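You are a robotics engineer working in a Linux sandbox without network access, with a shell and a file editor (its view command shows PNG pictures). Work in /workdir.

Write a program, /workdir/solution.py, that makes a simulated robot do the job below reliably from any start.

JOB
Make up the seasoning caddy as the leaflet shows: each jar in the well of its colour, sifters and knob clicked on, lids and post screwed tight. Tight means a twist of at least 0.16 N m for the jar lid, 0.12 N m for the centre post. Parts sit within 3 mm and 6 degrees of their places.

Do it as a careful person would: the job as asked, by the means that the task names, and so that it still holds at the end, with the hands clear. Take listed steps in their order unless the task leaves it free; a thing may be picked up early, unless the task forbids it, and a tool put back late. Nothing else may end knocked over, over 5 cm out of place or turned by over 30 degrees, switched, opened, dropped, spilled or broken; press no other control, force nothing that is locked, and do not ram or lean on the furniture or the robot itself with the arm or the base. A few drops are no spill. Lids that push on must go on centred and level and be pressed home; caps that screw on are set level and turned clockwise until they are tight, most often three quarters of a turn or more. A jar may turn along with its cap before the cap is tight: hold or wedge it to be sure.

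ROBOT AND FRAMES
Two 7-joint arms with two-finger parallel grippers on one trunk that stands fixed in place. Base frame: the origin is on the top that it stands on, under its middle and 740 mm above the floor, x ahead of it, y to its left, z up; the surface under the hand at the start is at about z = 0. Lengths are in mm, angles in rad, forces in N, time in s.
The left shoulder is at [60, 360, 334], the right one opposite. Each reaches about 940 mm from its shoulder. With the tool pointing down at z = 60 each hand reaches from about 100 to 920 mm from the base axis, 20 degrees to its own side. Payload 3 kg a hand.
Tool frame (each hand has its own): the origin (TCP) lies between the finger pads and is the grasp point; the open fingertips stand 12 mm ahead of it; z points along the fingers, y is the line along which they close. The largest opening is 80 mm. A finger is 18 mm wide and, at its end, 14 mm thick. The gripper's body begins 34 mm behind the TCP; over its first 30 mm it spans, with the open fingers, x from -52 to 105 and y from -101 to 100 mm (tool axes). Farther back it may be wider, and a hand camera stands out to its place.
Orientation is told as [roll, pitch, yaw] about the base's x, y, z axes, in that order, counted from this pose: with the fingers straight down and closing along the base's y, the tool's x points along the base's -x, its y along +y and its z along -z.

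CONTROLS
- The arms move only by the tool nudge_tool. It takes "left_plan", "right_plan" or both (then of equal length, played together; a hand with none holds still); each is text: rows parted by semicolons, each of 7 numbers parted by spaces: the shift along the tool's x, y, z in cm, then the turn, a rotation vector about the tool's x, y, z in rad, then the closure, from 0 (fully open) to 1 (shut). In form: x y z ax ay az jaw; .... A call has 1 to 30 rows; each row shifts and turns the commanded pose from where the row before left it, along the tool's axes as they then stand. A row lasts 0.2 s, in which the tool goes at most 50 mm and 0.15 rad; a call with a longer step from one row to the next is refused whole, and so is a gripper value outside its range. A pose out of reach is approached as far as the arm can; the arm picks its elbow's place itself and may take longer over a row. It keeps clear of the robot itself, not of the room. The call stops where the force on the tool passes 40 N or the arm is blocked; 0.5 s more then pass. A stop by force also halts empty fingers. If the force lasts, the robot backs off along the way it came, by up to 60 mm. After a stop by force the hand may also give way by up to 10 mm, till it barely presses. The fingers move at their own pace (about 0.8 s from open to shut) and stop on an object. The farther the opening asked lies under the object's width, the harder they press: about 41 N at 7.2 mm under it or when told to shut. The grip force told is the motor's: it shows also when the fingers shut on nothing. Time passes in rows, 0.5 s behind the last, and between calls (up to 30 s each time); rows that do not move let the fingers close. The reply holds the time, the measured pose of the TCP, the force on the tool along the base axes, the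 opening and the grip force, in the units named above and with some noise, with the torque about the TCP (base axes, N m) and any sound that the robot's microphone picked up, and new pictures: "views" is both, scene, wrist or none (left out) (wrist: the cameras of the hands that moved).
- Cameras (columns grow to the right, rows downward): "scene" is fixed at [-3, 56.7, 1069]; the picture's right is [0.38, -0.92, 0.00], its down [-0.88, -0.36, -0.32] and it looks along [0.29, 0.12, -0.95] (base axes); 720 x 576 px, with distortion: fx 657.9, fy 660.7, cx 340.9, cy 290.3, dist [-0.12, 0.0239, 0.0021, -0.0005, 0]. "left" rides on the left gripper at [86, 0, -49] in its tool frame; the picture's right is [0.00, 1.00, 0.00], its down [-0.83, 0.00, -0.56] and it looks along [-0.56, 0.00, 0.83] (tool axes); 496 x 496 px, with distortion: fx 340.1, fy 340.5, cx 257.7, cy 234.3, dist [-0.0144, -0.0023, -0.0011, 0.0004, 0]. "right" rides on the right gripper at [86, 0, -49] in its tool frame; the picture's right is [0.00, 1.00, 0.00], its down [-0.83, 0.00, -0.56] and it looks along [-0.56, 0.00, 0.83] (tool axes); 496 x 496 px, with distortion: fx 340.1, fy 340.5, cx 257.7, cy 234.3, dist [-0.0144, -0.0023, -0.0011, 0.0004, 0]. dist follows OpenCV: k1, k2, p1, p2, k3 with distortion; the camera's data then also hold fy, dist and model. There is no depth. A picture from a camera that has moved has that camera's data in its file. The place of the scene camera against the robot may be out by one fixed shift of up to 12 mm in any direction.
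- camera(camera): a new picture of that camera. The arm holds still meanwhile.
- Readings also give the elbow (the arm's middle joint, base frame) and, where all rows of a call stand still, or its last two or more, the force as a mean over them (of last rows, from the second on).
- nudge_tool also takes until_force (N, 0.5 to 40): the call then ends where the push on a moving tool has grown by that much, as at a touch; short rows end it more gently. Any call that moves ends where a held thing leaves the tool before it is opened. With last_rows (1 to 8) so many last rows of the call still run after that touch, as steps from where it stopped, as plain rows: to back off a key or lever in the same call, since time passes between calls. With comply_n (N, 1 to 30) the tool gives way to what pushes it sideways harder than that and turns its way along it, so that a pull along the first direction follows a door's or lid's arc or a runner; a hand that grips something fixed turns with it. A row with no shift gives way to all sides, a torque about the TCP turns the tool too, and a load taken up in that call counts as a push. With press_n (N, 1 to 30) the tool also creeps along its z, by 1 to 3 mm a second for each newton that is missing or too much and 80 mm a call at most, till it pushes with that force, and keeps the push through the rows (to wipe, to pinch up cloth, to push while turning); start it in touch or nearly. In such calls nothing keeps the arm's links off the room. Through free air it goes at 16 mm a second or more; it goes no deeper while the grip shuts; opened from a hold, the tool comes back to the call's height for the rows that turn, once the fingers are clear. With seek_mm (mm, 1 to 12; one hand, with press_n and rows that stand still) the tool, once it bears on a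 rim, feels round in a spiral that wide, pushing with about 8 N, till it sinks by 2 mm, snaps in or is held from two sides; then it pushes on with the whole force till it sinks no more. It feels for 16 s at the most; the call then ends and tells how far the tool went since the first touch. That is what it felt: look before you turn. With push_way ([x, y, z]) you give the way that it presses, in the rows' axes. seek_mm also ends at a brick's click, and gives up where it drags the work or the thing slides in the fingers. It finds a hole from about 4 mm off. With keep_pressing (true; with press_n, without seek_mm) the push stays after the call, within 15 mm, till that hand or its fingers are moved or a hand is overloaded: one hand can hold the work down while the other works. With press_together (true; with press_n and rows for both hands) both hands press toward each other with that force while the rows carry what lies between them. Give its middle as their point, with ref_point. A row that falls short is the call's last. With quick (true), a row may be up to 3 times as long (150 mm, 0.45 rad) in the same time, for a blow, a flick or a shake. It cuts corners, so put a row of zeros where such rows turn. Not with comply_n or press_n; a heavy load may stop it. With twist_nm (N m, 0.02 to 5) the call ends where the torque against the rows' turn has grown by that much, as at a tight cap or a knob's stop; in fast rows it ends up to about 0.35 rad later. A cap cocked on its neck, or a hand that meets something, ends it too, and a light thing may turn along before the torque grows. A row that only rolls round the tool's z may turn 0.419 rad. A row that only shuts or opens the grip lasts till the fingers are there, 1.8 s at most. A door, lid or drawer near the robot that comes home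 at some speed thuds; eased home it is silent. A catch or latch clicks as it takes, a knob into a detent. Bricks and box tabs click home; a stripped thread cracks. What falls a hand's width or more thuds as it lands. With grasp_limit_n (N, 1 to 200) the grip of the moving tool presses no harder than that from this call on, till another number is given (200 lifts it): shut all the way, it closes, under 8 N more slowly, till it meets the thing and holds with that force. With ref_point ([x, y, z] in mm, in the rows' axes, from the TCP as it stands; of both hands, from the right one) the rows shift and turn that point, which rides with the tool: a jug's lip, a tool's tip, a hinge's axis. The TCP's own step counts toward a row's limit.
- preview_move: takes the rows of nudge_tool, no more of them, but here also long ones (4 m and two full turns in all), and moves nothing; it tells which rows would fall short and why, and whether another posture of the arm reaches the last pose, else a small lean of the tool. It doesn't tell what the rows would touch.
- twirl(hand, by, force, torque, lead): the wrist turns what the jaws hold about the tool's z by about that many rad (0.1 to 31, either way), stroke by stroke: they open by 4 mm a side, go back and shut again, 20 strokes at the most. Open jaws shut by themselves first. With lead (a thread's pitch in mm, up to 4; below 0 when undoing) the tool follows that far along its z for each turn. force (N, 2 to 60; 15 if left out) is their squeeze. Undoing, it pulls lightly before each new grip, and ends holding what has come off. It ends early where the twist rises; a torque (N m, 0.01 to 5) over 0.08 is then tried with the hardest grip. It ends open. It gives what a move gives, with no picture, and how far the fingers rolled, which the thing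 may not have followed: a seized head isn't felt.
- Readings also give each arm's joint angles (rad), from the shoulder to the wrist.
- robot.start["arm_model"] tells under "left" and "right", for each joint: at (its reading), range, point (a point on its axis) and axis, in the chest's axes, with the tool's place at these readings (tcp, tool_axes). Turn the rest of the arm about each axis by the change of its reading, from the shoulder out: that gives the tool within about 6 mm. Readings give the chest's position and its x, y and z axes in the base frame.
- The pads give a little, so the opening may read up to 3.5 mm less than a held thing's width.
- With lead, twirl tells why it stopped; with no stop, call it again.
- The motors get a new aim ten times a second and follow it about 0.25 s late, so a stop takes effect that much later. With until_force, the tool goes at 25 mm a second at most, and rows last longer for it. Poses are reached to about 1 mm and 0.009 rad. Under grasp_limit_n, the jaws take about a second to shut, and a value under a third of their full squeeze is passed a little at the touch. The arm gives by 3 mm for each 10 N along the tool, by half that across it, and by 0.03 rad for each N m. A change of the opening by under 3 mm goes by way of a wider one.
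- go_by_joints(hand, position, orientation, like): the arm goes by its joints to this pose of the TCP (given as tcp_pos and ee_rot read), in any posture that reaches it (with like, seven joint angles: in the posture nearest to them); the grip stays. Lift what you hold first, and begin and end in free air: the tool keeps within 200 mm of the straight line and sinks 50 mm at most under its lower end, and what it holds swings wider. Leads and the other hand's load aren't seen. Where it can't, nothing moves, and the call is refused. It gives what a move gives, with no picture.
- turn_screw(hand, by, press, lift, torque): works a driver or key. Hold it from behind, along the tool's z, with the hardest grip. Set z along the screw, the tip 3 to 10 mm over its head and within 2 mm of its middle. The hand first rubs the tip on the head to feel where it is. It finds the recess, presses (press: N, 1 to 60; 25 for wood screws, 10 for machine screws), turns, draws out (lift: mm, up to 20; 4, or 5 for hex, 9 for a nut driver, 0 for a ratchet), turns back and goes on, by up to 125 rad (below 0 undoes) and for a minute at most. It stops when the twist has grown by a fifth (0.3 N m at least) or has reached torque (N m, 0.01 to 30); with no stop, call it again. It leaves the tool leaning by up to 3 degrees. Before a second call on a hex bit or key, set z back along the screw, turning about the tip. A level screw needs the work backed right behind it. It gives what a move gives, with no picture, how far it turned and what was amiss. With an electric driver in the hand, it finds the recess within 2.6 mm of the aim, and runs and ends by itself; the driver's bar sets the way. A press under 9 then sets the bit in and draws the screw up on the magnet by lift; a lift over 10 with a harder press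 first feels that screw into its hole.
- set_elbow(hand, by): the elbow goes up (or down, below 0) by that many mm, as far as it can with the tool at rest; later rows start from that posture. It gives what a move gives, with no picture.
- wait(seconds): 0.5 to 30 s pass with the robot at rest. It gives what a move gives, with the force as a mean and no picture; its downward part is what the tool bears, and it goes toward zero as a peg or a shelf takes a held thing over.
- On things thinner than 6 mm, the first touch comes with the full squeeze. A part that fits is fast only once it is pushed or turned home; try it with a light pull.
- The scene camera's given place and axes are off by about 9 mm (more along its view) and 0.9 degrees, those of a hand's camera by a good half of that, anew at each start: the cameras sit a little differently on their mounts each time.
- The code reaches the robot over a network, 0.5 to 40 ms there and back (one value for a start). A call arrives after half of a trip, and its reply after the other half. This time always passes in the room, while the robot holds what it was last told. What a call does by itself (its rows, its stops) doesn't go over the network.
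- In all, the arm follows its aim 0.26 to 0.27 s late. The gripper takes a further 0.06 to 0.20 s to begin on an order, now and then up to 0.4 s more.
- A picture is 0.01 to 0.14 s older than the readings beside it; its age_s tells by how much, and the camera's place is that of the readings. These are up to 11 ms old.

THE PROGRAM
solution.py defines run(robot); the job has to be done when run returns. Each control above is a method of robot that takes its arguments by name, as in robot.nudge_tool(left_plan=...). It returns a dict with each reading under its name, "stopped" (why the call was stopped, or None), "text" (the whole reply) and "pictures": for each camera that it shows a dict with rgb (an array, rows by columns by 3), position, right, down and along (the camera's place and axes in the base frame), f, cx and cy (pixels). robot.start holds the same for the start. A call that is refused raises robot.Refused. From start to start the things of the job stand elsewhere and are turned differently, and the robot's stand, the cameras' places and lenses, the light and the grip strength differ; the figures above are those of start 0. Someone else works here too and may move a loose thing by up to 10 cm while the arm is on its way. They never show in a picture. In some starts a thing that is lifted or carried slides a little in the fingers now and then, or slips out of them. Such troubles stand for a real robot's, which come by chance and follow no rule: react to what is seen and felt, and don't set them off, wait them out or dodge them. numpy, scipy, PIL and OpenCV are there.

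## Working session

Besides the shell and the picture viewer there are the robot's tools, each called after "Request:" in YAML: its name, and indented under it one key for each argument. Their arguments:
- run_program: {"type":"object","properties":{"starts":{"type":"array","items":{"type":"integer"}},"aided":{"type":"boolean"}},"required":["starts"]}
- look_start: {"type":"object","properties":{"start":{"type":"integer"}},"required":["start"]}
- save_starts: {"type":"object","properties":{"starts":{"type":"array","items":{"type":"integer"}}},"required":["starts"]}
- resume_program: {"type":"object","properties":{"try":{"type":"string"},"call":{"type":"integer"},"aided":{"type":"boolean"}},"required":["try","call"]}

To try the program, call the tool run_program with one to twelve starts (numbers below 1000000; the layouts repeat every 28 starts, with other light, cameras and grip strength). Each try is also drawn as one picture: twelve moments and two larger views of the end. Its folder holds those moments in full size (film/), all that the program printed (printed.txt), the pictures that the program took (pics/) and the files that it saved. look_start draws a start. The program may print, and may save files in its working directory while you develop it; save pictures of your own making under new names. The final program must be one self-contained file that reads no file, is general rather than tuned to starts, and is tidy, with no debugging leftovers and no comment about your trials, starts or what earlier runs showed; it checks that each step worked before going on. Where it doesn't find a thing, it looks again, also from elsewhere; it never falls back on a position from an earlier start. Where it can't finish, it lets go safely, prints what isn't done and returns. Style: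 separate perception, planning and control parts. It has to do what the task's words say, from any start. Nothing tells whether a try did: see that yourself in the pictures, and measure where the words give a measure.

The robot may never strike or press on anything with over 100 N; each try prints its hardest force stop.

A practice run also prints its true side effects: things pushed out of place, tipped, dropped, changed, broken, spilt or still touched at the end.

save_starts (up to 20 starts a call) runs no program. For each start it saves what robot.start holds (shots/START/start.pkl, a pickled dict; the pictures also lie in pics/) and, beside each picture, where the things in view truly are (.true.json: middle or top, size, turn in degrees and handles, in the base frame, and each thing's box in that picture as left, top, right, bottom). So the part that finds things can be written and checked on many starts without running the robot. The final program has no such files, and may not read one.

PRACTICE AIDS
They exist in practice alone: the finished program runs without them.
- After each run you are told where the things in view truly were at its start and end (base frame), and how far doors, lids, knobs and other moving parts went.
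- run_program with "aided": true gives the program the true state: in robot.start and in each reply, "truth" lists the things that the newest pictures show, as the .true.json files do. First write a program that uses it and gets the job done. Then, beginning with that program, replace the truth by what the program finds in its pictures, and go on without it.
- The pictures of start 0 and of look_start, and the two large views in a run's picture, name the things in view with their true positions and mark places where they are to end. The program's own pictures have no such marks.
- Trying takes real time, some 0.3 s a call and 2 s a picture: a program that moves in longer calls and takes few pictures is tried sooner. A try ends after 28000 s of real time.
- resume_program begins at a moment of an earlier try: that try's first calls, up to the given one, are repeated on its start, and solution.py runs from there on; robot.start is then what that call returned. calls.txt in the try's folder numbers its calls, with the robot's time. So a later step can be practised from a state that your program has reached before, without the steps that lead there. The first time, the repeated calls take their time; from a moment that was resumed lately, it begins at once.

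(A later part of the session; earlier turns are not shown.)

```bash
cd /workdir; cat src/s5_rig.py src/s6_skills.py
```

```text
# ======================================================================================================
# Control: the robot's calls
# ======================================================================================================

class Rig:
    """The robot's controls, with its latest readings."""

    def __init__(self, robot):
        self.robot, self.state = robot, robot.start
        self.jaw = {hand: min(max(1 - self.opening(hand) / 80, 0), 1) for hand in HANDS}
        self.sounds = []

    def tool(self, hand):
        return pose_from_reading(self.state[hand + "_tcp_pos"], self.state[hand + "_ee_rot"])

    def joints(self, hand):
        return np.array(self.state[hand + "_joint angles"])

    def opening(self, hand):
        return self.state[hand + "_opening"]

    def grips(self, hand, kind):
        """Whether the shut fingers are as far apart as a part of this kind is wide."""
        return self.jaw[hand] == 1 and abs(self.opening(hand) - WIDTH[kind]) < 3.5

    def balls(self, hand):
        """Balls that fill an arm, its hand and its fingers."""
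        return np.concatenate([ARMS[hand].balls(self.joints(hand))[0],
                               carry_balls(self.tool(hand), hand_balls(self.opening(hand)))])

    def _call(self, control, **arguments):
        try:
            reply = getattr(self.robot, control)(**arguments)
        except self.robot.Refused as refusal:
            raise Trouble(f"{control} was refused: {refusal}") from None
        if "left_tcp_pos" in reply:
            self.state = reply
        if reply.get("heard"):
            self.sounds.append(str(reply["heard"]))
        return reply

    def picture(self, hand):
        return self._call("camera", camera=hand)["pictures"][hand]

    def wait(self):
        self._call("wait", seconds=1.0)

    def glide(self, hand, joints, tool=None):
        """Goes by the joints to a posture, or to a tool pose in the posture nearest to it."""
        tool = ARMS[hand].tool(joints) if tool is None else tool
        reply = self._call("go_by_joints", hand=hand, position=tool[:3, 3].tolist(),
                           orientation=angles_of(tool).tolist(), like=np.asarray(joints).tolist())
        if reply["stopped"] or length(self.tool(hand)[:3, 3] - tool[:3, 3]) > 6:
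            raise Trouble(f"the {hand} arm did not arrive: {reply['stopped']}")

    def travel(self, hand, way):
        """Goes through a row of postures, in legs short enough to be taken straight."""
        for first, second in zip(way, way[1:]):
            legs = int(abs(second - first)[:6].max() / 1.1) + 1
            for joints in np.linspace(first, second, legs + 1)[1:]:
                self.glide(hand, joints)

    def nudge(self, hand, steps, **options):
        """Plays steps (poses relative to the tool), in as few calls as may be; tells whether one was stopped."""
        rows = [" ".join(f"{number:.5f}" for number in (*(untwist(step) / [10, 10, 10, 1, 1, 1]), self.jaw[hand]))
                for step in steps]
        for first in range(0, len(rows), 30):
            reply = self._call("nudge_tool", **{hand + "_plan": "; ".join(rows[first:first + 30])}, **options)
            if reply["stopped"]:
                return True
        return False

    def sweep(self, hand, legs, **options):
        """Goes straight from pose to pose; each comes with its pace in mm per row."""
        here, steps = self.tool(hand), []
        for goal, pace in legs:
            change = untwist(inverse(here) @ goal)
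            rows = int(max(length(change[:3]) / pace, length(change[3:]) / min(pace / 100, 0.14))) + 1
            between = twist(np.linspace(0, 1, rows + 1)[:, None] * change)
            here, steps = goal, steps + list(inverse(between[:-1]) @ between[1:])
        return self.nudge(hand, steps, **options)

    def slide(self, hand, offset, pace=12.0, **options):
        """Shifts the tool by an offset given in base axes."""
        return self.sweep(hand, [(shift(offset) @ self.tool(hand), pace)], **options)

    def turn(self, hand, centre, angle, pace, **options):
        """Turns the tool about the upright line through a point, by `pace` rad per row."""
        rows, tool = int(np.ceil(abs(angle) / pace - 1e-6)), self.tool(hand)
        return self.nudge(hand, [inverse(tool) @ about(centre, rot_z(angle / rows)) @ tool] * rows, **options)

    def set_opening(self, hand, opening):
        jaw = min(max(1 - opening / 80, 0), 1)
        if jaw != self.jaw[hand] or opening and abs(self.opening(hand) - opening) > 3:
            self.jaw[hand] = jaw
            self.nudge(hand, [np.eye(4)])


# ======================================================================================================
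# Control: travelling and looking
# ======================================================================================================

CRUISE, BLIND_CRUISE = 120.0, 300.0         # how high the hand and its load travel, after and before the survey
SEARCH_ORDER = [colour + " jar" for colour in COLOURS] + ["post", "knob", "lid", "sifter"]


@dataclass(eq=False)
class Load:
    """A part in a hand; poses are in the tool frame."""
    hand: str
    part: Part
    pose: np.ndarray
    looks_like: np.ndarray      # its pose as the hand's camera made it out

    @property
    def grasp(self):
        tool = inverse(self.pose)
        return Grasp(tool[2, 3], np.arctan2(-tool[0, 2], -tool[2, 2]))

    def balls(self):
        return carry_balls(self.pose, self.part.shape.balls)


class Scout:
    """Moves the arms through the room, one at a time, and finds things with their cameras."""

    def __init__(self, robot):
        self.rig, self.rng = Rig(robot), np.random.default_rng(0)
        self.scene = Scene(np.concatenate([self.rig.balls(hand) for hand in HANDS]), self.rng)
        self.planner = Planner(self.scene, self.rig.joints)
        pictures = robot.start["pictures"]
        self.cameras = {hand: Camera(inverse(self.rig.tool(hand)) @ given_pose(pictures[hand])) for hand in HANDS}
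        self.survey_views = [self.view(hand, pictures[hand]) for hand in HANDS]
        self.cruise, self.parked, self.load = BLIND_CRUISE, set(), None

    def view(self, hand, picture=None):
        """A picture of a hand's camera, with what the robot itself and the leaflets hide in it."""
        view = View(picture or self.rig.picture(hand), self.cameras[hand])
        fingers = self.rig.balls(hand)[-2 * len(FINGER_BALLS):] + [0, 0, 0, 2]
        links = ARMS[hand].balls(self.rig.joints(hand))[0][LINK_OF_BALL < 4]
        view.fixed_depth = view.depth_with(np.concatenate([
            fingers, links, self.rig.balls(other_hand(hand)), balls_at(STAND[::3], 10),
            balls_at(self.scene.leaflets, 8)]))
        return view

    def travel(self, hand, goals):
        """Takes an arm to the first of these postures that it finds a way to."""
        self.parked.discard(hand)
        load = self.load if self.load and self.load.hand == hand else None
        room = self.planner.room(hand, other_joints=self.rig.joints(other_hand(hand)))
        trouble = Trouble(f"there is no way for the {hand} arm")
        for goal in goals:
            way = Route(room, self.rig.joints(hand), goal, self.rig.opening(hand), load and load.balls(),
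                        self.cruise, self.rng).find()
            try:
                if way:
                    return self.rig.travel(hand, way)
            except Trouble as failure:
                trouble = failure
                if load and not self.rig.grips(hand, load.part.kind):
                    break
        self.planner.barred[hand] += list(goals)
        raise trouble

    def park(self, hand):
        if hand not in self.parked:
            self.travel(hand, plan_rest(Room(hand, self.scene.points(), self.scene.walls, None)))
            self.parked.add(hand)
            self.planner.rest[hand] = self.rig.joints(hand)

    def go(self, hand, goals):
        self.park(other_hand(hand))
        self.travel(hand, goals)

    def look(self, target, distances, hands=HANDS, unlike=(), **manner):
        """A view of a place from the first distance that allows one, unlike the given views; or None."""
        eyes = [view.pose[:3, 3] for view in unlike]
        for distance in distances:
            plans = {hand: plan_look(self.planner.room(hand), self.cameras[hand].mount, np.asarray(target, float),
                                     distance, self.rig.joints(hand), self.rig.opening(hand), eyes, **manner)
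                     for hand in hands}
            for hand in sorted(filter(plans.get, hands), key=lambda h: plans[h][0][0] + (h in self.parked)):
                try:
                    self.go(hand, [joints for _, joints in plans[hand]])
                    return self.view(hand)
                except Trouble:
                    continue
        return None

    def look_around(self, target, distances, count, hands=HANDS):
        """Views of a place from several sides."""
        views = []
        for _ in range(count):
            views += filter(None, [self.look(target, distances, hands, views)])
        return views

    def scan(self, rows, distance, first_y):
        """Views of the whole table from above; each hand works outwards as far as it sees the table go on."""
        views = []
        for hand, side in zip(HANDS, (1, -1)):
            for step in range(5):
                y = first_y + side * 250 * (step + (side > 0))
                _, left, right = self.scene.table.extent()
                if step and not right + 100 < y < left - 30:
                    break
                for x in rows[::(-1) ** step]:
                    views += filter(None, [self.look([x, y, 0], [distance], [hand], floor=self.cruise, steep=2.5)])
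                self.scene.map_table(self.survey_views + views)
        self.survey_views += views
        return views

    def survey(self):
        """Maps the table, finds the parts and learns how the cameras sit."""
        for hand, side in (("right", -1), ("left", 1)):
            self.park(other_hand(hand))
            tools = shift([360, side * 330, 430]) @ rot_z(side * np.array([1.2, 1.0, 1.4])) @ TOOL_DOWN
            costs, postures = self.planner.room(hand).best_postures(tools)
            self.go(hand, postures[np.isfinite(costs)])
            self.survey_views.append(self.view(hand))
            self.scene.map_table(self.survey_views)
        self.scan((450, 170), 470, 0)
        views = self.survey_views
        align_cameras(views, list(self.cameras.values()))
        self.scene.map_table(views)
        self.scene.map_leaflets(views)
        if not self.scene.find_caddy(views) and not self.scene.find_caddy(self.scan((310,), 400, -125)):
            raise Trouble("the caddy is nowhere to be seen")
        for name in SEARCH_ORDER:
            self.scene.find(name, views)
        self.scene.map_clutter(views)
        self.cruise = CRUISE
        self.parked.clear()
        close = [view for hand in HANDS[::-1] for view in self.look_around(self.scene.caddy.middle, (220, 300, 400), 3, [hand])]
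        self.scene.calibrate(views + close, list(self.cameras.values()))
        self.park("right")

    def search(self, name, around):
        """Looks for a lacking part near a place, from more and more sides, then all over the table."""
        if around is not None:
            views = []
            for distances in ((280, 360), (280, 360), (340, 420), (420, 500)):
                views += filter(None, [self.look([*around[:2], 20], distances, unlike=views)])
                if len(views) > 1 and self.scene.find(name, views, around, 60 * len(views)):
                    return
        for rows, first_y in (((330, 90), -125), ((540, 250), -60)):
            if self.scene.find(name, self.scan(rows, 400, first_y)):
                return
        raise Trouble(f"a {name} is nowhere to be seen")

    def find_caddy_again(self, reach):
        for distances in ((260, 340, 420), (400, 480)):
            views = self.look_around(self.scene.caddy.middle, distances, 2)
            if views and self.scene.refind_caddy(views, reach):
                return
        raise Trouble("the caddy is not where it was")


# ======================================================================================================
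# Control: handling the parts
# ======================================================================================================

# How far above its final place a part meets what it goes on, where it comes to rest, and the push (N) it gets.
FITTING = {"jar": (18.0, 0.0, 6), "sifter": (6.5, 0.0, 14), "lid": (18.6, 5.0, 5), "post": (12.0, 3.0, 5),
           "knob": (11.0, 0.0, 16)}
# The twist (N m) that it is given, and the least and the most turn (rad) in which it comes tight.
THREADS = {"lid": (0.24, 3.0, 20.0), "post": (0.19, 6.0, 40.0)}


class Missing(Trouble):
    """A part is not where it was believed to be."""

    def __init__(self, part):
        super().__init__(f"the {part.name} is not where it was")
        self.part = part


class Fitter(Scout):
    """Picks parts up and fits them."""

    def reach_for(self, part, hold):
        """Brings the open fingers round a part; returns its pose, turned to suit the grasp."""
        hand, before, stood = hold.hand, part.pose, part.stands
        self.go(hand, [hold.approach])
        self.rig.set_opening(hand, OPENING[part.kind])
        if not self.scene.confirm(part, self.view(hand)):
            raise Missing(part)
        motion = part.pose @ inverse(before)
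        tool = clear_of_floor(motion @ hold.tool, part)
        if angle_between(tool, hold.tool) > 0.13 or length((tool - hold.tool)[:3, 3]) > 12 or stood > part.stands:
            raise Trouble(f"the {part.name} lies otherwise than it seemed from afar")
        legs = [(tool @ shift(-UP * back), pace) for back, pace in ((APPROACH - 8, 4), (6, 5), (0, 2))]
        if self.rig.sweep(hand, legs, until_force=5):
            short = length((self.rig.tool(hand) - tool)[:3, 3])
            self.rig.slide(hand, -tool[:3, 2] * (1 if short < 3 else APPROACH - short))
            if short >= 3:
                part.sights = []
                raise Trouble(f"the fingers met something on their way to the {part.name}")
        return motion @ hold.pose

    def grip(self, hand, part):
        self.rig.set_opening(hand, 0)
        if not self.rig.grips(hand, part.kind):
            self.let_go(hand, part.kind)
            raise Missing(part)

    def let_go(self, hand, kind):
        self.rig.set_opening(hand, OPENING[kind])
        self.rig.slide(hand, -APPROACH * self.rig.tool(hand)[:3, 2])

    def take_up(self, hand, part, pose):
        """Notes a gripped part as the load: the pads have squared it up and centred it between them."""
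        tool = self.rig.tool(hand)
        pose = inverse(tool) @ pose
        pose = turned_onto(pose[:3, 1], np.array([0, 1, 0])) @ pose
        pose[1, 3] = 0
        self.load = Load(hand, part, pose, held_pose(part.name, pose, self.view(hand), tool))

    def pick(self, part, hold):
        pose = self.reach_for(part, hold)
        self.grip(hold.hand, part)
        self.scene.parts.remove(part)
        self.take_up(hold.hand, part, pose)
        for offset in hold.exit:
            self.rig.slide(hold.hand, offset)
        self.check_load()

    def check_load(self):
        if not self.rig.grips(self.load.hand, self.load.part.kind):
            raise Trouble(f"the {self.load.part.name} slipped out of the fingers")

    def view_past_load(self):
        """A view from the loaded hand; it also shows whether the load has slid in the fingers."""
        load = self.load
        self.check_load()
        view, tool = self.view(load.hand), self.rig.tool(load.hand)
        seen = held_pose(load.part.name, load.looks_like, view, tool)
        slide = seen @ inverse(load.looks_like)
        cloud = place(load.pose, load.part.shape.cloud)
        if length(place(slide, cloud) - cloud).max() > 1.5:
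            load.pose, load.looks_like = slide @ load.pose, seen
        view.fixed_depth = view.depth_with(carry_balls(tool, load.balls()))
        return view

    def lower(self, pose, entry, beyond, force):
        """Lowers the load to a pose, gently from `entry` above it on; returns how far above it was stopped."""
        hand, tool = self.load.hand, pose @ inverse(self.load.pose)
        start = shift(UP * (entry + (22 if self.load.part.shape.height > 50 else 8))) @ tool
        for _ in range(2):
            if length((self.rig.tool(hand) - start)[:3, 3]) > 0.6:
                self.rig.glide(hand, self.rig.joints(hand), start)
        near = shift(UP * (entry + 3)) @ tool
        self.rig.sweep(hand, [(near, 4), (shift(-UP * beyond) @ tool, max(1.2, (entry + 4 + beyond) / 16))], until_force=force)
        self.check_load()
        return self.rig.tool(hand)[2, 3] - tool[2, 3]

    def leave_load(self, pose, base=None):
        hand, part, self.load = self.load.hand, self.load.part, None
        part.pose, part.base, part.sights = pose, base, []
        self.scene.parts.append(part)
        self.let_go(hand, part.kind)

    def set_down(self, hold=None):
        """Stands the load on a free spot of the table."""
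        load = self.load
        hold = hold or cheapest(self.planner.table_holds(load.hand, load.part, [load.grasp]))
        if not hold:
            raise Trouble(f"there is no room to put the {load.part.name} down")
        self.go(load.hand, [hold.hover])
        self.view_past_load()
        if self.lower(hold.pose, 4, 12, 4) > 7:
            self.rig.slide(load.hand, HOVER * UP)
            self.scene.clutter = np.r_[self.scene.clutter, place(hold.pose, grid([-20, 20], [-20, 20], [10]))]
            raise Trouble(f"something lies where the {load.part.name} was to be put down")
        self.leave_load(hold.pose)

    def turn_over(self):
        """Hands a load that is held by its foot over to the other hand."""
        load = self.load
        giver, taker, part = load.hand, other_hand(load.hand), load.part
        giving, taking = self.planner.handover(giver, part.name, inverse(load.pose))
        self.go(giver, [giving])
        self.rig.set_opening(taker, OPENING[part.kind])
        self.travel(taker, [taking])
        self.view_past_load()
        pose = self.rig.tool(giver) @ load.pose @ rot_z(np.pi / 2)
        tool = pose @ grasps_of(part.name, "fitting")[0].tool
        if not self.rig.sweep(taker, [(tool @ shift(-UP * 50), 5), (tool, 4)], until_force=5):
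            self.rig.set_opening(taker, 0)
        if not self.rig.grips(taker, part.kind):
            self.let_go(taker, part.kind)
            raise Trouble(f"the {taker} hand could not take the {part.name}")
        self.let_go(giver, part.kind)
        self.take_up(taker, part, pose)

    def mount(self, seat, hold):
        """Brings the load to its seat, fits it there and lets go."""
        hand, part = self.load.hand, self.load.part
        entry, rest, force = FITTING[part.kind]
        turn = inverse(seat.pose) @ hold.pose
        self.go(hand, [hold.hover])
        for _ in range(3):
            if not self.scene.confirm(seat.base, self.view_past_load()):
                raise Missing(seat.base)
            if lean(inverse(hold.tool) @ seat.pose @ turn @ inverse(self.load.pose)) > 0.12:
                raise Trouble(f"the {part.name} has tipped in the fingers")
            self.rig.sounds.clear()
            height = self.lower(seat.pose @ turn @ shift(UP * rest), entry - rest, 6, force)
            clicked = any("snap" in sound for sound in self.rig.sounds)
            if clicked if part.kind in ("sifter", "knob") else height < 3.5:
                if part.kind in THREADS:
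                    self.screw(seat)
                return self.leave_load(seat.pose @ turn, seat.base)
            self.rig.slide(hand, UP * (HOVER - rest - height), 6)
        raise Trouble(f"the {part.name} does not go on")

    def screw(self, seat):
        """Turns the load clockwise, stroke by stroke, until it is tight."""
        hand, kind, centre = self.load.hand, self.load.part.kind, seat.pose[:3, 3]
        torque, least, most = THREADS[kind]
        turned = 0.0
        while turned < most:
            stroke, before = self.planner.free_turn(hand, seat, -1, 2.9), self.rig.tool(hand)
            stopped = stroke > 0.3 and self.rig.turn(hand, centre, -stroke, 0.1, twist_nm=torque, press_n=4)
            turned += angle_between(before, self.rig.tool(hand))
            if stopped:
                if turned < least:
                    raise Trouble(f"the {kind} jams on its thread")
                return
            back = self.planner.free_turn(hand, seat, 1, 2.9)
            if back < 0.4:
                raise Trouble(f"the hand has no room to turn the {kind}")
            self.rig.set_opening(hand, WIDTH[kind] + 11)
            self.rig.turn(hand, centre, back, 0.38)
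            self.rig.slide(hand, (centre - self.rig.tool(hand)[:3, 3]) * [1, 1, 0])
            self.rig.set_opening(hand, 0)
            self.check_load()
        raise Trouble(f"the {kind} does not come tight")

    def move_caddy(self, jar, hold, motions):
        """Drags the caddy over the table by a jar in its well."""
        hand = hold.hand
        self.reach_for(jar, hold)
        self.grip(hand, jar)
        start = self.rig.tool(hand)
        tools = np.concatenate([[start], shift(2 * UP) @ motions @ start])
        self.rig.sweep(hand, [(tool, 10.5) for tool in tools[1:]])
        moved = self.rig.tool(hand) @ inverse(start) @ self.scene.caddy.pose
        self.let_go(hand, "jar")
        self.scene.move(self.scene.caddy, shift(moved[:3, 3] * [1, 1, 0]) @ rot_z(np.arctan2(moved[1, 0], moved[0, 0])))
        self.find_caddy_again(24)
```

```bash
cd /workdir; cat src/s7_job.py
```

```text
# ======================================================================================================
# The job
# ======================================================================================================

STEPS = ("jar", "sifter", "lid", "post", "knob")        # the leaflet's order
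PATIENCE = 12                                           # setbacks that one of these steps may have


class Job(Fitter):
    """Makes up the caddy, and recovers from what goes wrong on the way."""

    def __init__(self, robot):
        super().__init__(robot)
        self.last_seen = {}         # where a part of some name went missing

    def carry_out(self, move):
        self.pick(move.part, move.pick)
        if move.seat:
            self.mount(move.seat, move.put)
        elif move.put:
            self.set_down(move.put)
        else:
            self.turn_over()
            self.set_down()

    def advance(self, kind):
        """Makes one move towards filling the seats for a kind of part."""
        scene, planner = self.scene, self.planner
        seats = scene.open_seats(kind)
        puts = {key: holds for key in product(HANDS, seats) if (holds := planner.seat_holds(*key))}
        in_reach = {seat for _, seat in puts}
        middle_beyond = beyond_reach(scene.caddy.middle) > 0 and not any(
            planner.seat_holds(hand, seats_for("post", scene.parts)[0]) for hand in HANDS)
        last_handle = kind == "lid" and len(in_reach) == 1 and (len(seats) > 1 or middle_beyond)
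        if last_handle and (turn := planner.caddy_move(seats)):
            return self.move_caddy(*turn)
        for name in {seat.name for seat in in_reach}:
            if not scene.loose(name) or name in self.last_seen:
                return self.search(name, self.last_seen.pop(name, None))
        if move := planner.next_move(puts):
            return self.carry_out(move)
        if len(in_reach) < len(seats) and (turn := planner.caddy_move([s for s in seats if s not in in_reach])):
            return self.move_caddy(*turn)
        raise Trouble(f"no {kind} can be brought to its place")

    def recover(self, trouble):
        """Frees the hands after a setback, and looks for what has gone missing."""
        if self.load:
            hand, part = self.load.hand, self.load.part
            self.rig.wait()
            if self.rig.grips(hand, part.kind):
                self.set_down()
            else:
                self.last_seen[part.name], self.load = self.rig.tool(hand)[:3, 3], None
                self.rig.set_opening(hand, OPENING[part.kind])
        if isinstance(trouble, Missing):
            part = trouble.part
            if self.scene.caddy in part.stack():
                self.find_caddy_again(108)
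            else:
                self.scene.parts.remove(part)
                self.last_seen[part.name] = part.middle

    def fit_all(self, kind):
        setbacks, trouble = 0, None
        for _ in range(40):
            try:
                if trouble:
                    self.recover(trouble)
                    trouble = None
                if not self.scene.open_seats(kind):
                    return
                self.advance(kind)
            except Trouble as setback:
                print(f"Setback: {setback}")
                setbacks, trouble = setbacks + 1, trouble or setback
                if setbacks > PATIENCE:
                    break
        raise Trouble(f"the {kind} step was given up")

    def withdraw(self):
        """Puts down what is held and takes both hands clear."""
        for action in [self.set_down] * bool(self.load) + [partial(self.park, hand) for hand in HANDS]:
            try:
                action()
            except Trouble as trouble:
                print(f"While withdrawing: {trouble}")

    def report(self):
        mounted = [part.name for part in self.scene.parts if part.base]
        undone = [f"{NEEDED[name] - mounted.count(name)} x {name}" for name in SEARCH_ORDER
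                  if mounted.count(name) < NEEDED[name]]
        print("Not fitted: " + ", ".join(undone) if undone else "The caddy is made up.")


def run(robot):
    job = Job(robot)
    try:
        job.survey()
        for kind in STEPS:
            job.fit_all(kind)
    except Trouble as trouble:
        print(f"Stopped: {trouble}")
    job.withdraw()
    job.report()
```

```bash
cd /workdir; cat src/s3_arm.py src/s4a_look.py
```

```text
# ======================================================================================================
# Planning: the arms and the room that they move in
# ======================================================================================================

JOINT_RANGE = np.array([[-2.862, 2.862], [-1.727, 1.727], [-2.862, 2.862], [0.105, 3.036],
                        [-2.862, 2.862], [-0.575, 3.124], [-3.647, 2.076]])
USUAL_RANGE = np.array([[-2.8, 2.8], [-1.05, 1.68], [-1.5, 1.5], [0.4, 2.99],      # the arm doesn't foul itself
                        [-1.45, 1.45], [0.08, 3.08], [-3.6, 2.03]])
UPPER_ARM, FOREARM, WRIST = np.array([[82.5, 0, 316], [-82.5, 0, 384], [-88, 0, 207]])
SHOULDER = {"left": np.array([60.0, 360, 334]), "right": np.array([60.0, -360, 334])}

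# Balls (x, y, z, radius) that fill each link of the right arm in its own frame, and the hand in the tool frame.
LINK_BALLS = [np.array(balls, float) for balls in (
    [(0, -80, 0, 55), (0, -30, 0, 58), (0, 0, -120, 60), (0, 0, -180, 60), (0, -35, -65, 58)],
    [(0, 30, 0, 58), (0, 80, 0, 55), (0, 35, 65, 58), (0, 0, 120, 58), (0, 0, 170, 57)],
    [(0, 0, 216, 58), (25, 15, 262, 55), (82, 60, 316, 54), (82, 20, 316, 54)],
    [(0, -20, 0, 54), (0, -60, 0, 54), (-82, 0, 100, 57), (-55, -18, 40, 56), (-82, 0, 55, 55)],
    [(0, 30, 0, 48), (0, 82, 0, 48), (0, 0, -225, 55), (0, 45, -180, 42), (0, 78, -135, 32),
     (0, 88, -95, 30), (0, 92, -55, 32)],
    [(0, -9, 0, 48), (-45, 0, 0, 45), (-88, 0, -38, 45), (-88, 0, 0, 45), (-88, 0, 35, 45),
     (-88, 0, 75, 45)])]
LINK_OF_BALL = np.concatenate([[link] * len(balls) for link, balls in enumerate(LINK_BALLS)])
HAND_BALLS = np.concatenate([
    grid([0], np.linspace(-76, 76, 7), [-76], [28]),                    # body
    grid([-14, 14], np.linspace(-90, 90, 13), [-45], [11]),             # its front edges
    grid([-38, 38], [-22, 0, 22], [-58, -85], [15]),                    # camera bracket
    grid([0], [-62, 62], [-125], [28]),                                 # grip on the last link
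    [(93, 0, -64, 19), (66, 0, -76, 13), (55, 0, -125, 28)]])           # camera and its stalk
FINGER_BALLS = np.concatenate([grid([-4, 4], [5, 9], [7], [5]), grid([-2, 2], [8], [-3], [8]),
                               [(0, 10, -14, 10), (0, 13, -26, 13)]])


def hand_balls(opening):
    finger = FINGER_BALLS + [0, opening / 2, 0, 0]
    return np.concatenate([HAND_BALLS, finger, finger * [1, -1, 1, 1]])


def ball_gap(first, second):
    """Smallest distance between two sets of balls, for each entry of their leading axes."""
    apart = length(first[..., :, None, :3] - second[..., None, :, :3])
    return (apart - first[..., :, None, 3] - second[..., None, :, 3]).min((-1, -2))


def joint_margin(joints, limits=JOINT_RANGE):
    return np.minimum(joints - limits[:, 0], limits[:, 1] - joints)


def awkwardness(joints):
    """Cost of a posture: joints near their ends, a swung-out elbow, a twisted or stretched arm."""
    near_end = np.maximum(0, 0.3 - joint_margin(joints)) ** 2 @ [20, 20, 20, 8, 20, 20, 20]
    stretched = 12 * np.maximum(0, 1.05 - joints[..., 3]) ** 2
    return near_end + stretched + 0.6 * abs(joints[..., 2]) + 0.25 * joints[..., 4] ** 2


class Arm:
    """Kinematics of one arm.  All methods take stacks of postures or poses."""

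    def __init__(self, hand):
        self.hand = hand
        self.shoulder = SHOULDER[hand]
        mirror = 1 if hand == "right" else -1
        self.sign = np.array([mirror, 1, mirror, 1, mirror, 1, mirror])
        self.link_balls = [balls * [1, mirror, 1, 1] for balls in LINK_BALLS]

    def frames(self, joints):
        angles = joints * self.sign
        frame, frames = shift(self.shoulder), []
        for index, offset in enumerate([None, None, None, UPPER_ARM, FOREARM, None, WRIST]):
            if offset is not None:
                frame = frame @ shift(offset)
            frame = frame @ (rot_y if index % 2 else rot_z)(angles[..., index])
            frames.append(frame)
        return frames

    def tool(self, joints):
        return self.frames(joints)[-1]

    def balls(self, joints):
        """The balls of the links, and the tool's pose."""
        frames = self.frames(joints)
        return np.concatenate([carry_balls(f, b) for f, b in zip(frames, self.link_balls)], -2), frames[-1]

    def follow(self, joints, tools):
        """The postures that the robot's own least-motion control takes along a row of tool poses."""
        path, margin = [], np.minimum(joint_margin(joints) - 0.003, 0.02)
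        for target in tools:
            for _ in range(3):
                frames = np.array(self.frames(joints))
                tool = frames[-1]
                axes = frames[np.arange(7), :3, [2, 1, 2, 1, 2, 1, 2]] * self.sign[:, None]
                jacobian = np.hstack([np.cross(axes, tool[:3, 3] - frames[:, :3, 3]) / 1000, axes]).T
                error = np.r_[(target[:3, 3] - tool[:3, 3]) / 1000, untwist(target @ inverse(tool))[3:]]
                joints = joints + jacobian.T @ np.linalg.solve(jacobian @ jacobian.T + 1e-5 * np.eye(6), error)
            if length(error[:3]) > 5e-4 or (joint_margin(joints) < margin).any():
                break
            path.append(joints)
        return np.array(path).reshape(-1, 7)

    def postures(self, tools, samples=96):
        """Postures that reach the tool poses, as the pose's index and the joint angles of each."""
        last = np.linspace(*USUAL_RANGE[6], samples + 2)[1:-1] * self.sign[6]
        wrist = tools[:, None, :3, :3] @ rot_z(-last)[:, :3, :3]
        reach = tools[:, None, :3, 3] - wrist @ WRIST - self.shoulder
        upper, fore = length(UPPER_ARM), length(FOREARM)
        bend = ((reach ** 2).sum(-1) - upper ** 2 - fore ** 2) / (2 * upper * fore)
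        index, sample = np.nonzero(abs(bend) < 1)
        wrist, reach, t7 = wrist[index, sample], reach[index, sample], last[sample]
        t4 = np.arctan2(82.5, 316) + np.arctan2(82.5, 384) + np.arccos(bend[index, sample])
        from_forearm = FOREARM + rot_y(-t4)[:, :3, :3] @ UPPER_ARM
        from_wrist = np.einsum("nji,nj->ni", wrist, reach)
        sine = -from_wrist[:, 1] / from_forearm[:, 0]
        t5 = np.arcsin(np.clip(sine, -1, 1))
        t6 = (np.arctan2(from_forearm[:, 0] * np.cos(t5), from_forearm[:, 2])
              - np.arctan2(from_wrist[:, 0], from_wrist[:, 2]))
        t6 = wrap(t6 - 1.27) + 1.27
        arm = wrist @ (rot_y(-t6) @ rot_z(-t5) @ rot_y(-t4))[:, :3, :3]
        way = np.where(arm[:, 2, 0] < 0, 1, -1)         # whether the upper arm leans forwards or backwards
        t1, t3 = np.arctan2(way * arm[:, 1, 2], way * arm[:, 0, 2]), np.arctan2(way * arm[:, 2, 1], abs(arm[:, 2, 0]))
        t2 = way * np.arccos(np.clip(arm[:, 2, 2], -1, 1))
        joints = np.stack([t1, t2, t3, t4, t5, t6, t7], 1) * self.sign
        good = (abs(sine) <= 1) & (joint_margin(joints, USUAL_RANGE).min(1) > 0)
        return index[good], joints[good]


ARMS = {hand: Arm(hand) for hand in HANDS}


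def other_hand(hand):
    return HANDS[1 - HANDS.index(hand)]


def stand_points():
    """Points on the robot's fixed parts: the feet of the arms, and the mast with its bracket."""
    angle = np.linspace(0, TURN, 80, endpoint=False)
    cos, sin = np.cos(angle), np.sin(angle)
    feet, mast = [], []
    for z in np.arange(0, 221, 10):
        front, back, side = (np.interp(z, [10, 20, 70, 140], sizes)
                             for sizes in ([74, 68, 63, 58], [156, 135, 125, 60], [84, 72, 66, 58]))
        ring = np.c_[np.where(cos > 0, front, back) * cos, side * sin * (1 + 0.35 * np.maximum(0, -cos)), 0 * cos]
        feet += [ring + [*shoulder[:2], z] for shoulder in SHOULDER.values()]
    for z in np.arange(0, 1000, 10):
        radius = 54 if z < 80 else 24
        mast.append(np.c_[radius * cos - 0.28 * max(0, z - 100), radius * sin, z + 0 * cos][::4])
    mast += [np.c_[radius * cos, radius * sin, 75 + 0 * cos][::3] for radius in (32, 43)]
    mast.append(grid(np.arange(-140, 85, 8), np.arange(-30, 31, 10), [80, 95, 110]))
    return np.concatenate(feet), np.concatenate(mast)


FEET, MAST = stand_points()
STAND = np.r_[FEET, MAST]
FEET_TREE, STAND_TREE = cKDTree(FEET), cKDTree(STAND)
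BERTH = 36.0            # how far the robot's own control keeps a hand from the feet of the arms


def under_stand(point):
    return length(STAND[STAND[:, 2] < 141, :2] - point[:2]).min() < 12


class Room:
    """Everything that one arm must keep off: table, walls, things, the robot itself."""

    FAR = 45.0

    def __init__(self, hand, points, walls, other_joints, barred=()):
        self.arm, self.barred = ARMS[hand], barred
        self.things = cKDTree(np.concatenate([points, [[0, 0, -1e4]]]), balanced_tree=False)
        self.walls = walls
        self.other = None
        if other_joints is not None:
            links, tool = ARMS[other_hand(hand)].balls(other_joints)
            self.other = np.concatenate([links, carry_balls(tool, hand_balls(80)[::3] + [0, 0, 0, 8])])
            self.other[:, 3] += np.where(length(self.other[:, :2] - links[2, :2]) < 90, 18, 35)

    def _gaps(self, tree, balls, berth=0.0):
        apart, _ = tree.query(balls[..., :3], distance_upper_bound=self.FAR + berth + balls[..., 3].max())
        return apart - balls[..., 3] - berth

    def gap(self, balls):
        """Free distance around each set of balls, the table top left aside."""
        back, left, right = self.walls
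        x, y, _, radius = np.moveaxis(balls, -1, 0)
        walls = np.minimum(back - x, np.minimum(left - y, y - right)) - radius - 10
        gaps = np.minimum(self._gaps(self.things, balls), self._gaps(STAND_TREE, balls, 2))
        return np.minimum(np.minimum(gaps, walls).min(-1), self.FAR)

    def hand_gap(self, tools, opening):
        balls = carry_balls(tools, hand_balls(opening))
        above_table = (balls[..., 2] - balls[..., 3])[..., :len(HAND_BALLS)].min(-1) - BOARD
        return np.min([self.gap(balls), above_table, self._gaps(FEET_TREE, balls, BERTH).min(-1)], 0)

    def arm_gap(self, joints):
        """Free distance around the links, and between the arm, its hand and the rest of the robot."""
        links, tool = self.arm.balls(joints)
        hand = carry_balls(tool, np.r_[HAND_BALLS[::2], HAND_BALLS[-3:-2], [(0, 40, 0, 12), (0, -40, 0, 12)]])
        column = links[..., LINK_OF_BALL <= 1, :]
        moving, outer = links[..., LINK_OF_BALL >= 2, :], links[..., LINK_OF_BALL >= 4, :]
        gaps = [self.gap(moving) - 12, (moving[..., 2] - moving[..., 3]).min(-1) - 20,
                ball_gap(outer, column) - 12, ball_gap(hand, column) - BERTH + 6,
                ball_gap(hand, links[..., (LINK_OF_BALL >= 2) & (LINK_OF_BALL <= 4), :]) + 12]
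        if self.other is not None:
            gaps.append(ball_gap(np.concatenate([moving, hand], -2), self.other))
        return np.min(gaps, 0)

    def free_path(self, joints, tools, opening):
        """The postures along a row of tool poses, as far as the arm can follow it without touching anything."""
        path = self.arm.follow(joints, tools)
        if not len(path):
            return path
        free = (self.arm_gap(path) > -3) & (self.hand_gap(tools[:len(path)], opening) > 0)
        return path[:np.argmin(np.r_[free, False])]

    def best_postures(self, tools, near=None, tries=3):
        """For each tool pose the least awkward posture with free links: its cost (inf if none), its angles."""
        costs, chosen = np.full(len(tools), np.inf), np.zeros((len(tools), 7))
        index, joints = self.arm.postures(tools)
        cost = awkwardness(joints)
        if near is not None:
            cost = cost + 0.5 * abs(joints - near).max(1)
        for posture in self.barred:
            cost = cost + 15 * (abs(joints - posture).max(1) < 0.3)
        for _ in range(tries):
            if not len(index):
                break
            order = np.lexsort((cost, index))
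            first = order[np.r_[True, np.diff(index[order]) > 0]]
            gap = self.arm_gap(joints[first])
            free = first[gap > 0]
            costs[index[free]] = cost[free] + np.maximum(0, 20 - gap[gap > 0]) / 20
            chosen[index] = np.where(np.isinf(costs[index])[:, None], 0, chosen[index])
            chosen[index[first]] = joints[first]
            keep = np.isinf(costs[index]) & (abs(joints - chosen[index]).max(1) > 0.35)
            index, joints, cost = index[keep], joints[keep], cost[keep]
        return costs, chosen

    def sight(self, eyes, target, skip):
        """Whether nothing stands between each eye and the target; `skip` mm round the target don't count."""
        reach = length(eyes - target)[:, None]
        along = skip + (reach - skip) * np.linspace(0, 1, 24)
        points = target + unit(eyes - target)[:, None] * along[..., None]
        balls = np.concatenate([points, np.zeros(along.shape + (1,))], -1)
        columns = np.min([length(points[..., :2] - s[:2]).min(1) for s in SHOULDER.values()], 0)
        return (self._gaps(self.things, balls).min(1) > 10) & (self._gaps(STAND_TREE, balls).min(1) > 10) & (
            columns > 75)


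class Route:
    """Finds a way through joint space that rises clear of loose things and keeps off all that is known."""

    def __init__(self, room, start, goal, opening, load, cruise, rng):
        self.room, self.opening, self.load, self.cruise, self.rng = room, opening, load, cruise, rng
        self.ends = np.array([start, goal])
        self.end_tools = room.arm.tool(self.ends)
        self.end_gaps, self.end_heights = self._measure(self.ends)[:2]

    def _measure(self, joints):
        tools = self.room.arm.tool(joints)
        hand = hand_balls(self.opening)
        balls = carry_balls(tools, hand if self.load is None else np.concatenate([hand, self.load]))
        gaps = np.minimum(self.room.gap(balls), self.room.arm_gap(joints) + 12)
        gaps = np.minimum(gaps, self.room.hand_gap(tools, self.opening) + 4)
        return gaps, (balls[..., 2] - balls[..., 3]).min(-1), tools

    def _free(self, joints, margin, slope):
        """Whether each posture is free.  Near the two ends less room will do, as they have less."""
        gaps, heights, tools = self._measure(joints)
        offsets = tools[:, None, :3, 3] - self.end_tools[:, :3, 3]
        gap_needed = (np.minimum(self.end_gaps, 8) - 2.5 + 0.01 * margin * length(offsets)).min(1)
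        height_needed = (self.end_heights - 8 + slope * np.maximum(0, length(offsets[..., :2]) - 15)).min(1)
        return (gaps > np.minimum(gap_needed, margin)) & (heights > np.minimum(height_needed, self.cruise))

    def _leg_free(self, first, second, margin, slope):
        steps = int(abs(second - first) @ [24, 24, 14, 18, 10, 10, 5]) + 3
        return self._free(np.linspace(first, second, steps)[1:-1], margin, slope).all()

    def _above(self, end):
        """Postures straight above one end of the way."""
        rise = np.arange(1, 9) * 35.0
        joints = self.room.arm.follow(self.ends[end], shift(rise[:, None] * UP) @ self.end_tools[end])
        joints = joints[:np.argmin(np.r_[joint_margin(joints, USUAL_RANGE).min(1) > -0.05, False])]
        enough = np.searchsorted(rise, self.cruise + 10 - self.end_heights[end])
        return [joints[i] for i in sorted({min(i, len(joints) - 1) for i in (enough, enough + 2, 7)}) if i >= 0]

    def _random(self, count):
        mix = self.rng.uniform(0, 1, (count, 1))
        joints = self.ends[0] * mix + self.ends[1] * (1 - mix)
        joints += self.rng.normal([0, -0.4, 0, -0.35, 0, 0.3, 0], [0.4, 0.3, 0.25, 0.3, 0.3, 0.3, 0.4], (count, 7))
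        return np.clip(joints, USUAL_RANGE[:, 0] + 0.15, USUAL_RANGE[:, 1] - 0.15)

    def _search(self, nodes, margin, slope):
        """Shortest way from the first node to the second; legs are checked only when they are needed."""
        cost = abs(nodes[:, None] - nodes).max(-1) + 0.4
        queue, reached = [(0.0, 0.0, 0, 0)], {}
        while queue:
            _, so_far, node, before = heapq.heappop(queue)
            if node in reached or node and not self._leg_free(nodes[before], nodes[node], margin, slope):
                continue
            reached[node] = reached.get(before, []) + [nodes[node]]
            if node == 1:
                return reached[node]
            for after in set(range(len(nodes))) - set(reached):
                total = so_far + cost[node, after]
                heapq.heappush(queue, (total + (after != 1) * cost[after, 1], total, after, node))
        return None

    def find(self):
        """The postures to go through, the start included, or None."""
        above = self._above(0) + self._above(1)
        for count, margin, slope in ((0, 20, 1.2), (24, 16, 0.8), (60, 10, 0.2)):
            extra = np.array(above + list(self._random(count))).reshape(-1, 7)
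            nodes = np.concatenate([self.ends, extra[self._free(extra, margin, slope)] if len(extra) else extra])
            way = self._search(nodes, margin, slope)
            if way:
                return way
        return None


def plan_look(room, mount, target, distance, near, opening, seen_from=(), pitches=(0, 0.3, 0.6, 0.9, 1.2),
              floor=60.0, steep=0.3):
    """Postures (best first, with costs) from which the hand's camera shows the target, if possible anew."""
    yaw, pitch = grid(np.arange(24) * TURN / 24, pitches).T
    turn = rot_z(yaw) @ rot_y(pitch) @ TOOL_DOWN
    ray = (turn @ mount)[:, :3, :3] @ unit(np.array([0, -0.06, 1]))
    eyes = target - distance * ray
    tools = shift(eyes - (turn @ mount)[:, :3, 3]) @ turn
    lowest = carry_balls(tools, hand_balls(opening)) @ [0, 0, 1, -1]
    usable = np.flatnonzero((lowest.min(1) > floor) & (room.hand_gap(tools, opening) > 22)
                            & room.sight(eyes, target, 62))
    cost, joints = room.best_postures(tools[usable], near)
    cost += steep * np.arccos(-ray[usable, 2])
    for eye in seen_from:
        cost += 6 * np.maximum(0, 0.8 - np.arccos(np.clip(ray[usable] @ unit(target - eye), -1, 1)))
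    return [(cost[i], joints[i]) for i in np.argsort(cost)[:4] if np.isfinite(cost[i])]


def plan_rest(room):
    """Postures in which an arm is out of the other's way: high, drawn in, turned to its own side."""
    side = np.sign(room.arm.shoulder[1])
    bearing = side * np.radians(np.arange(80, -21, -10))
    tools = shift(room.arm.shoulder * [1, 1, 0]) @ rot_z(bearing) @ shift([340, 0, 470]) @ TOOL_DOWN
    cost, joints = room.best_postures(tools)
    free = np.isfinite(cost) & (room.hand_gap(tools, 80) > 30)
    return list(joints[free][:3])
```

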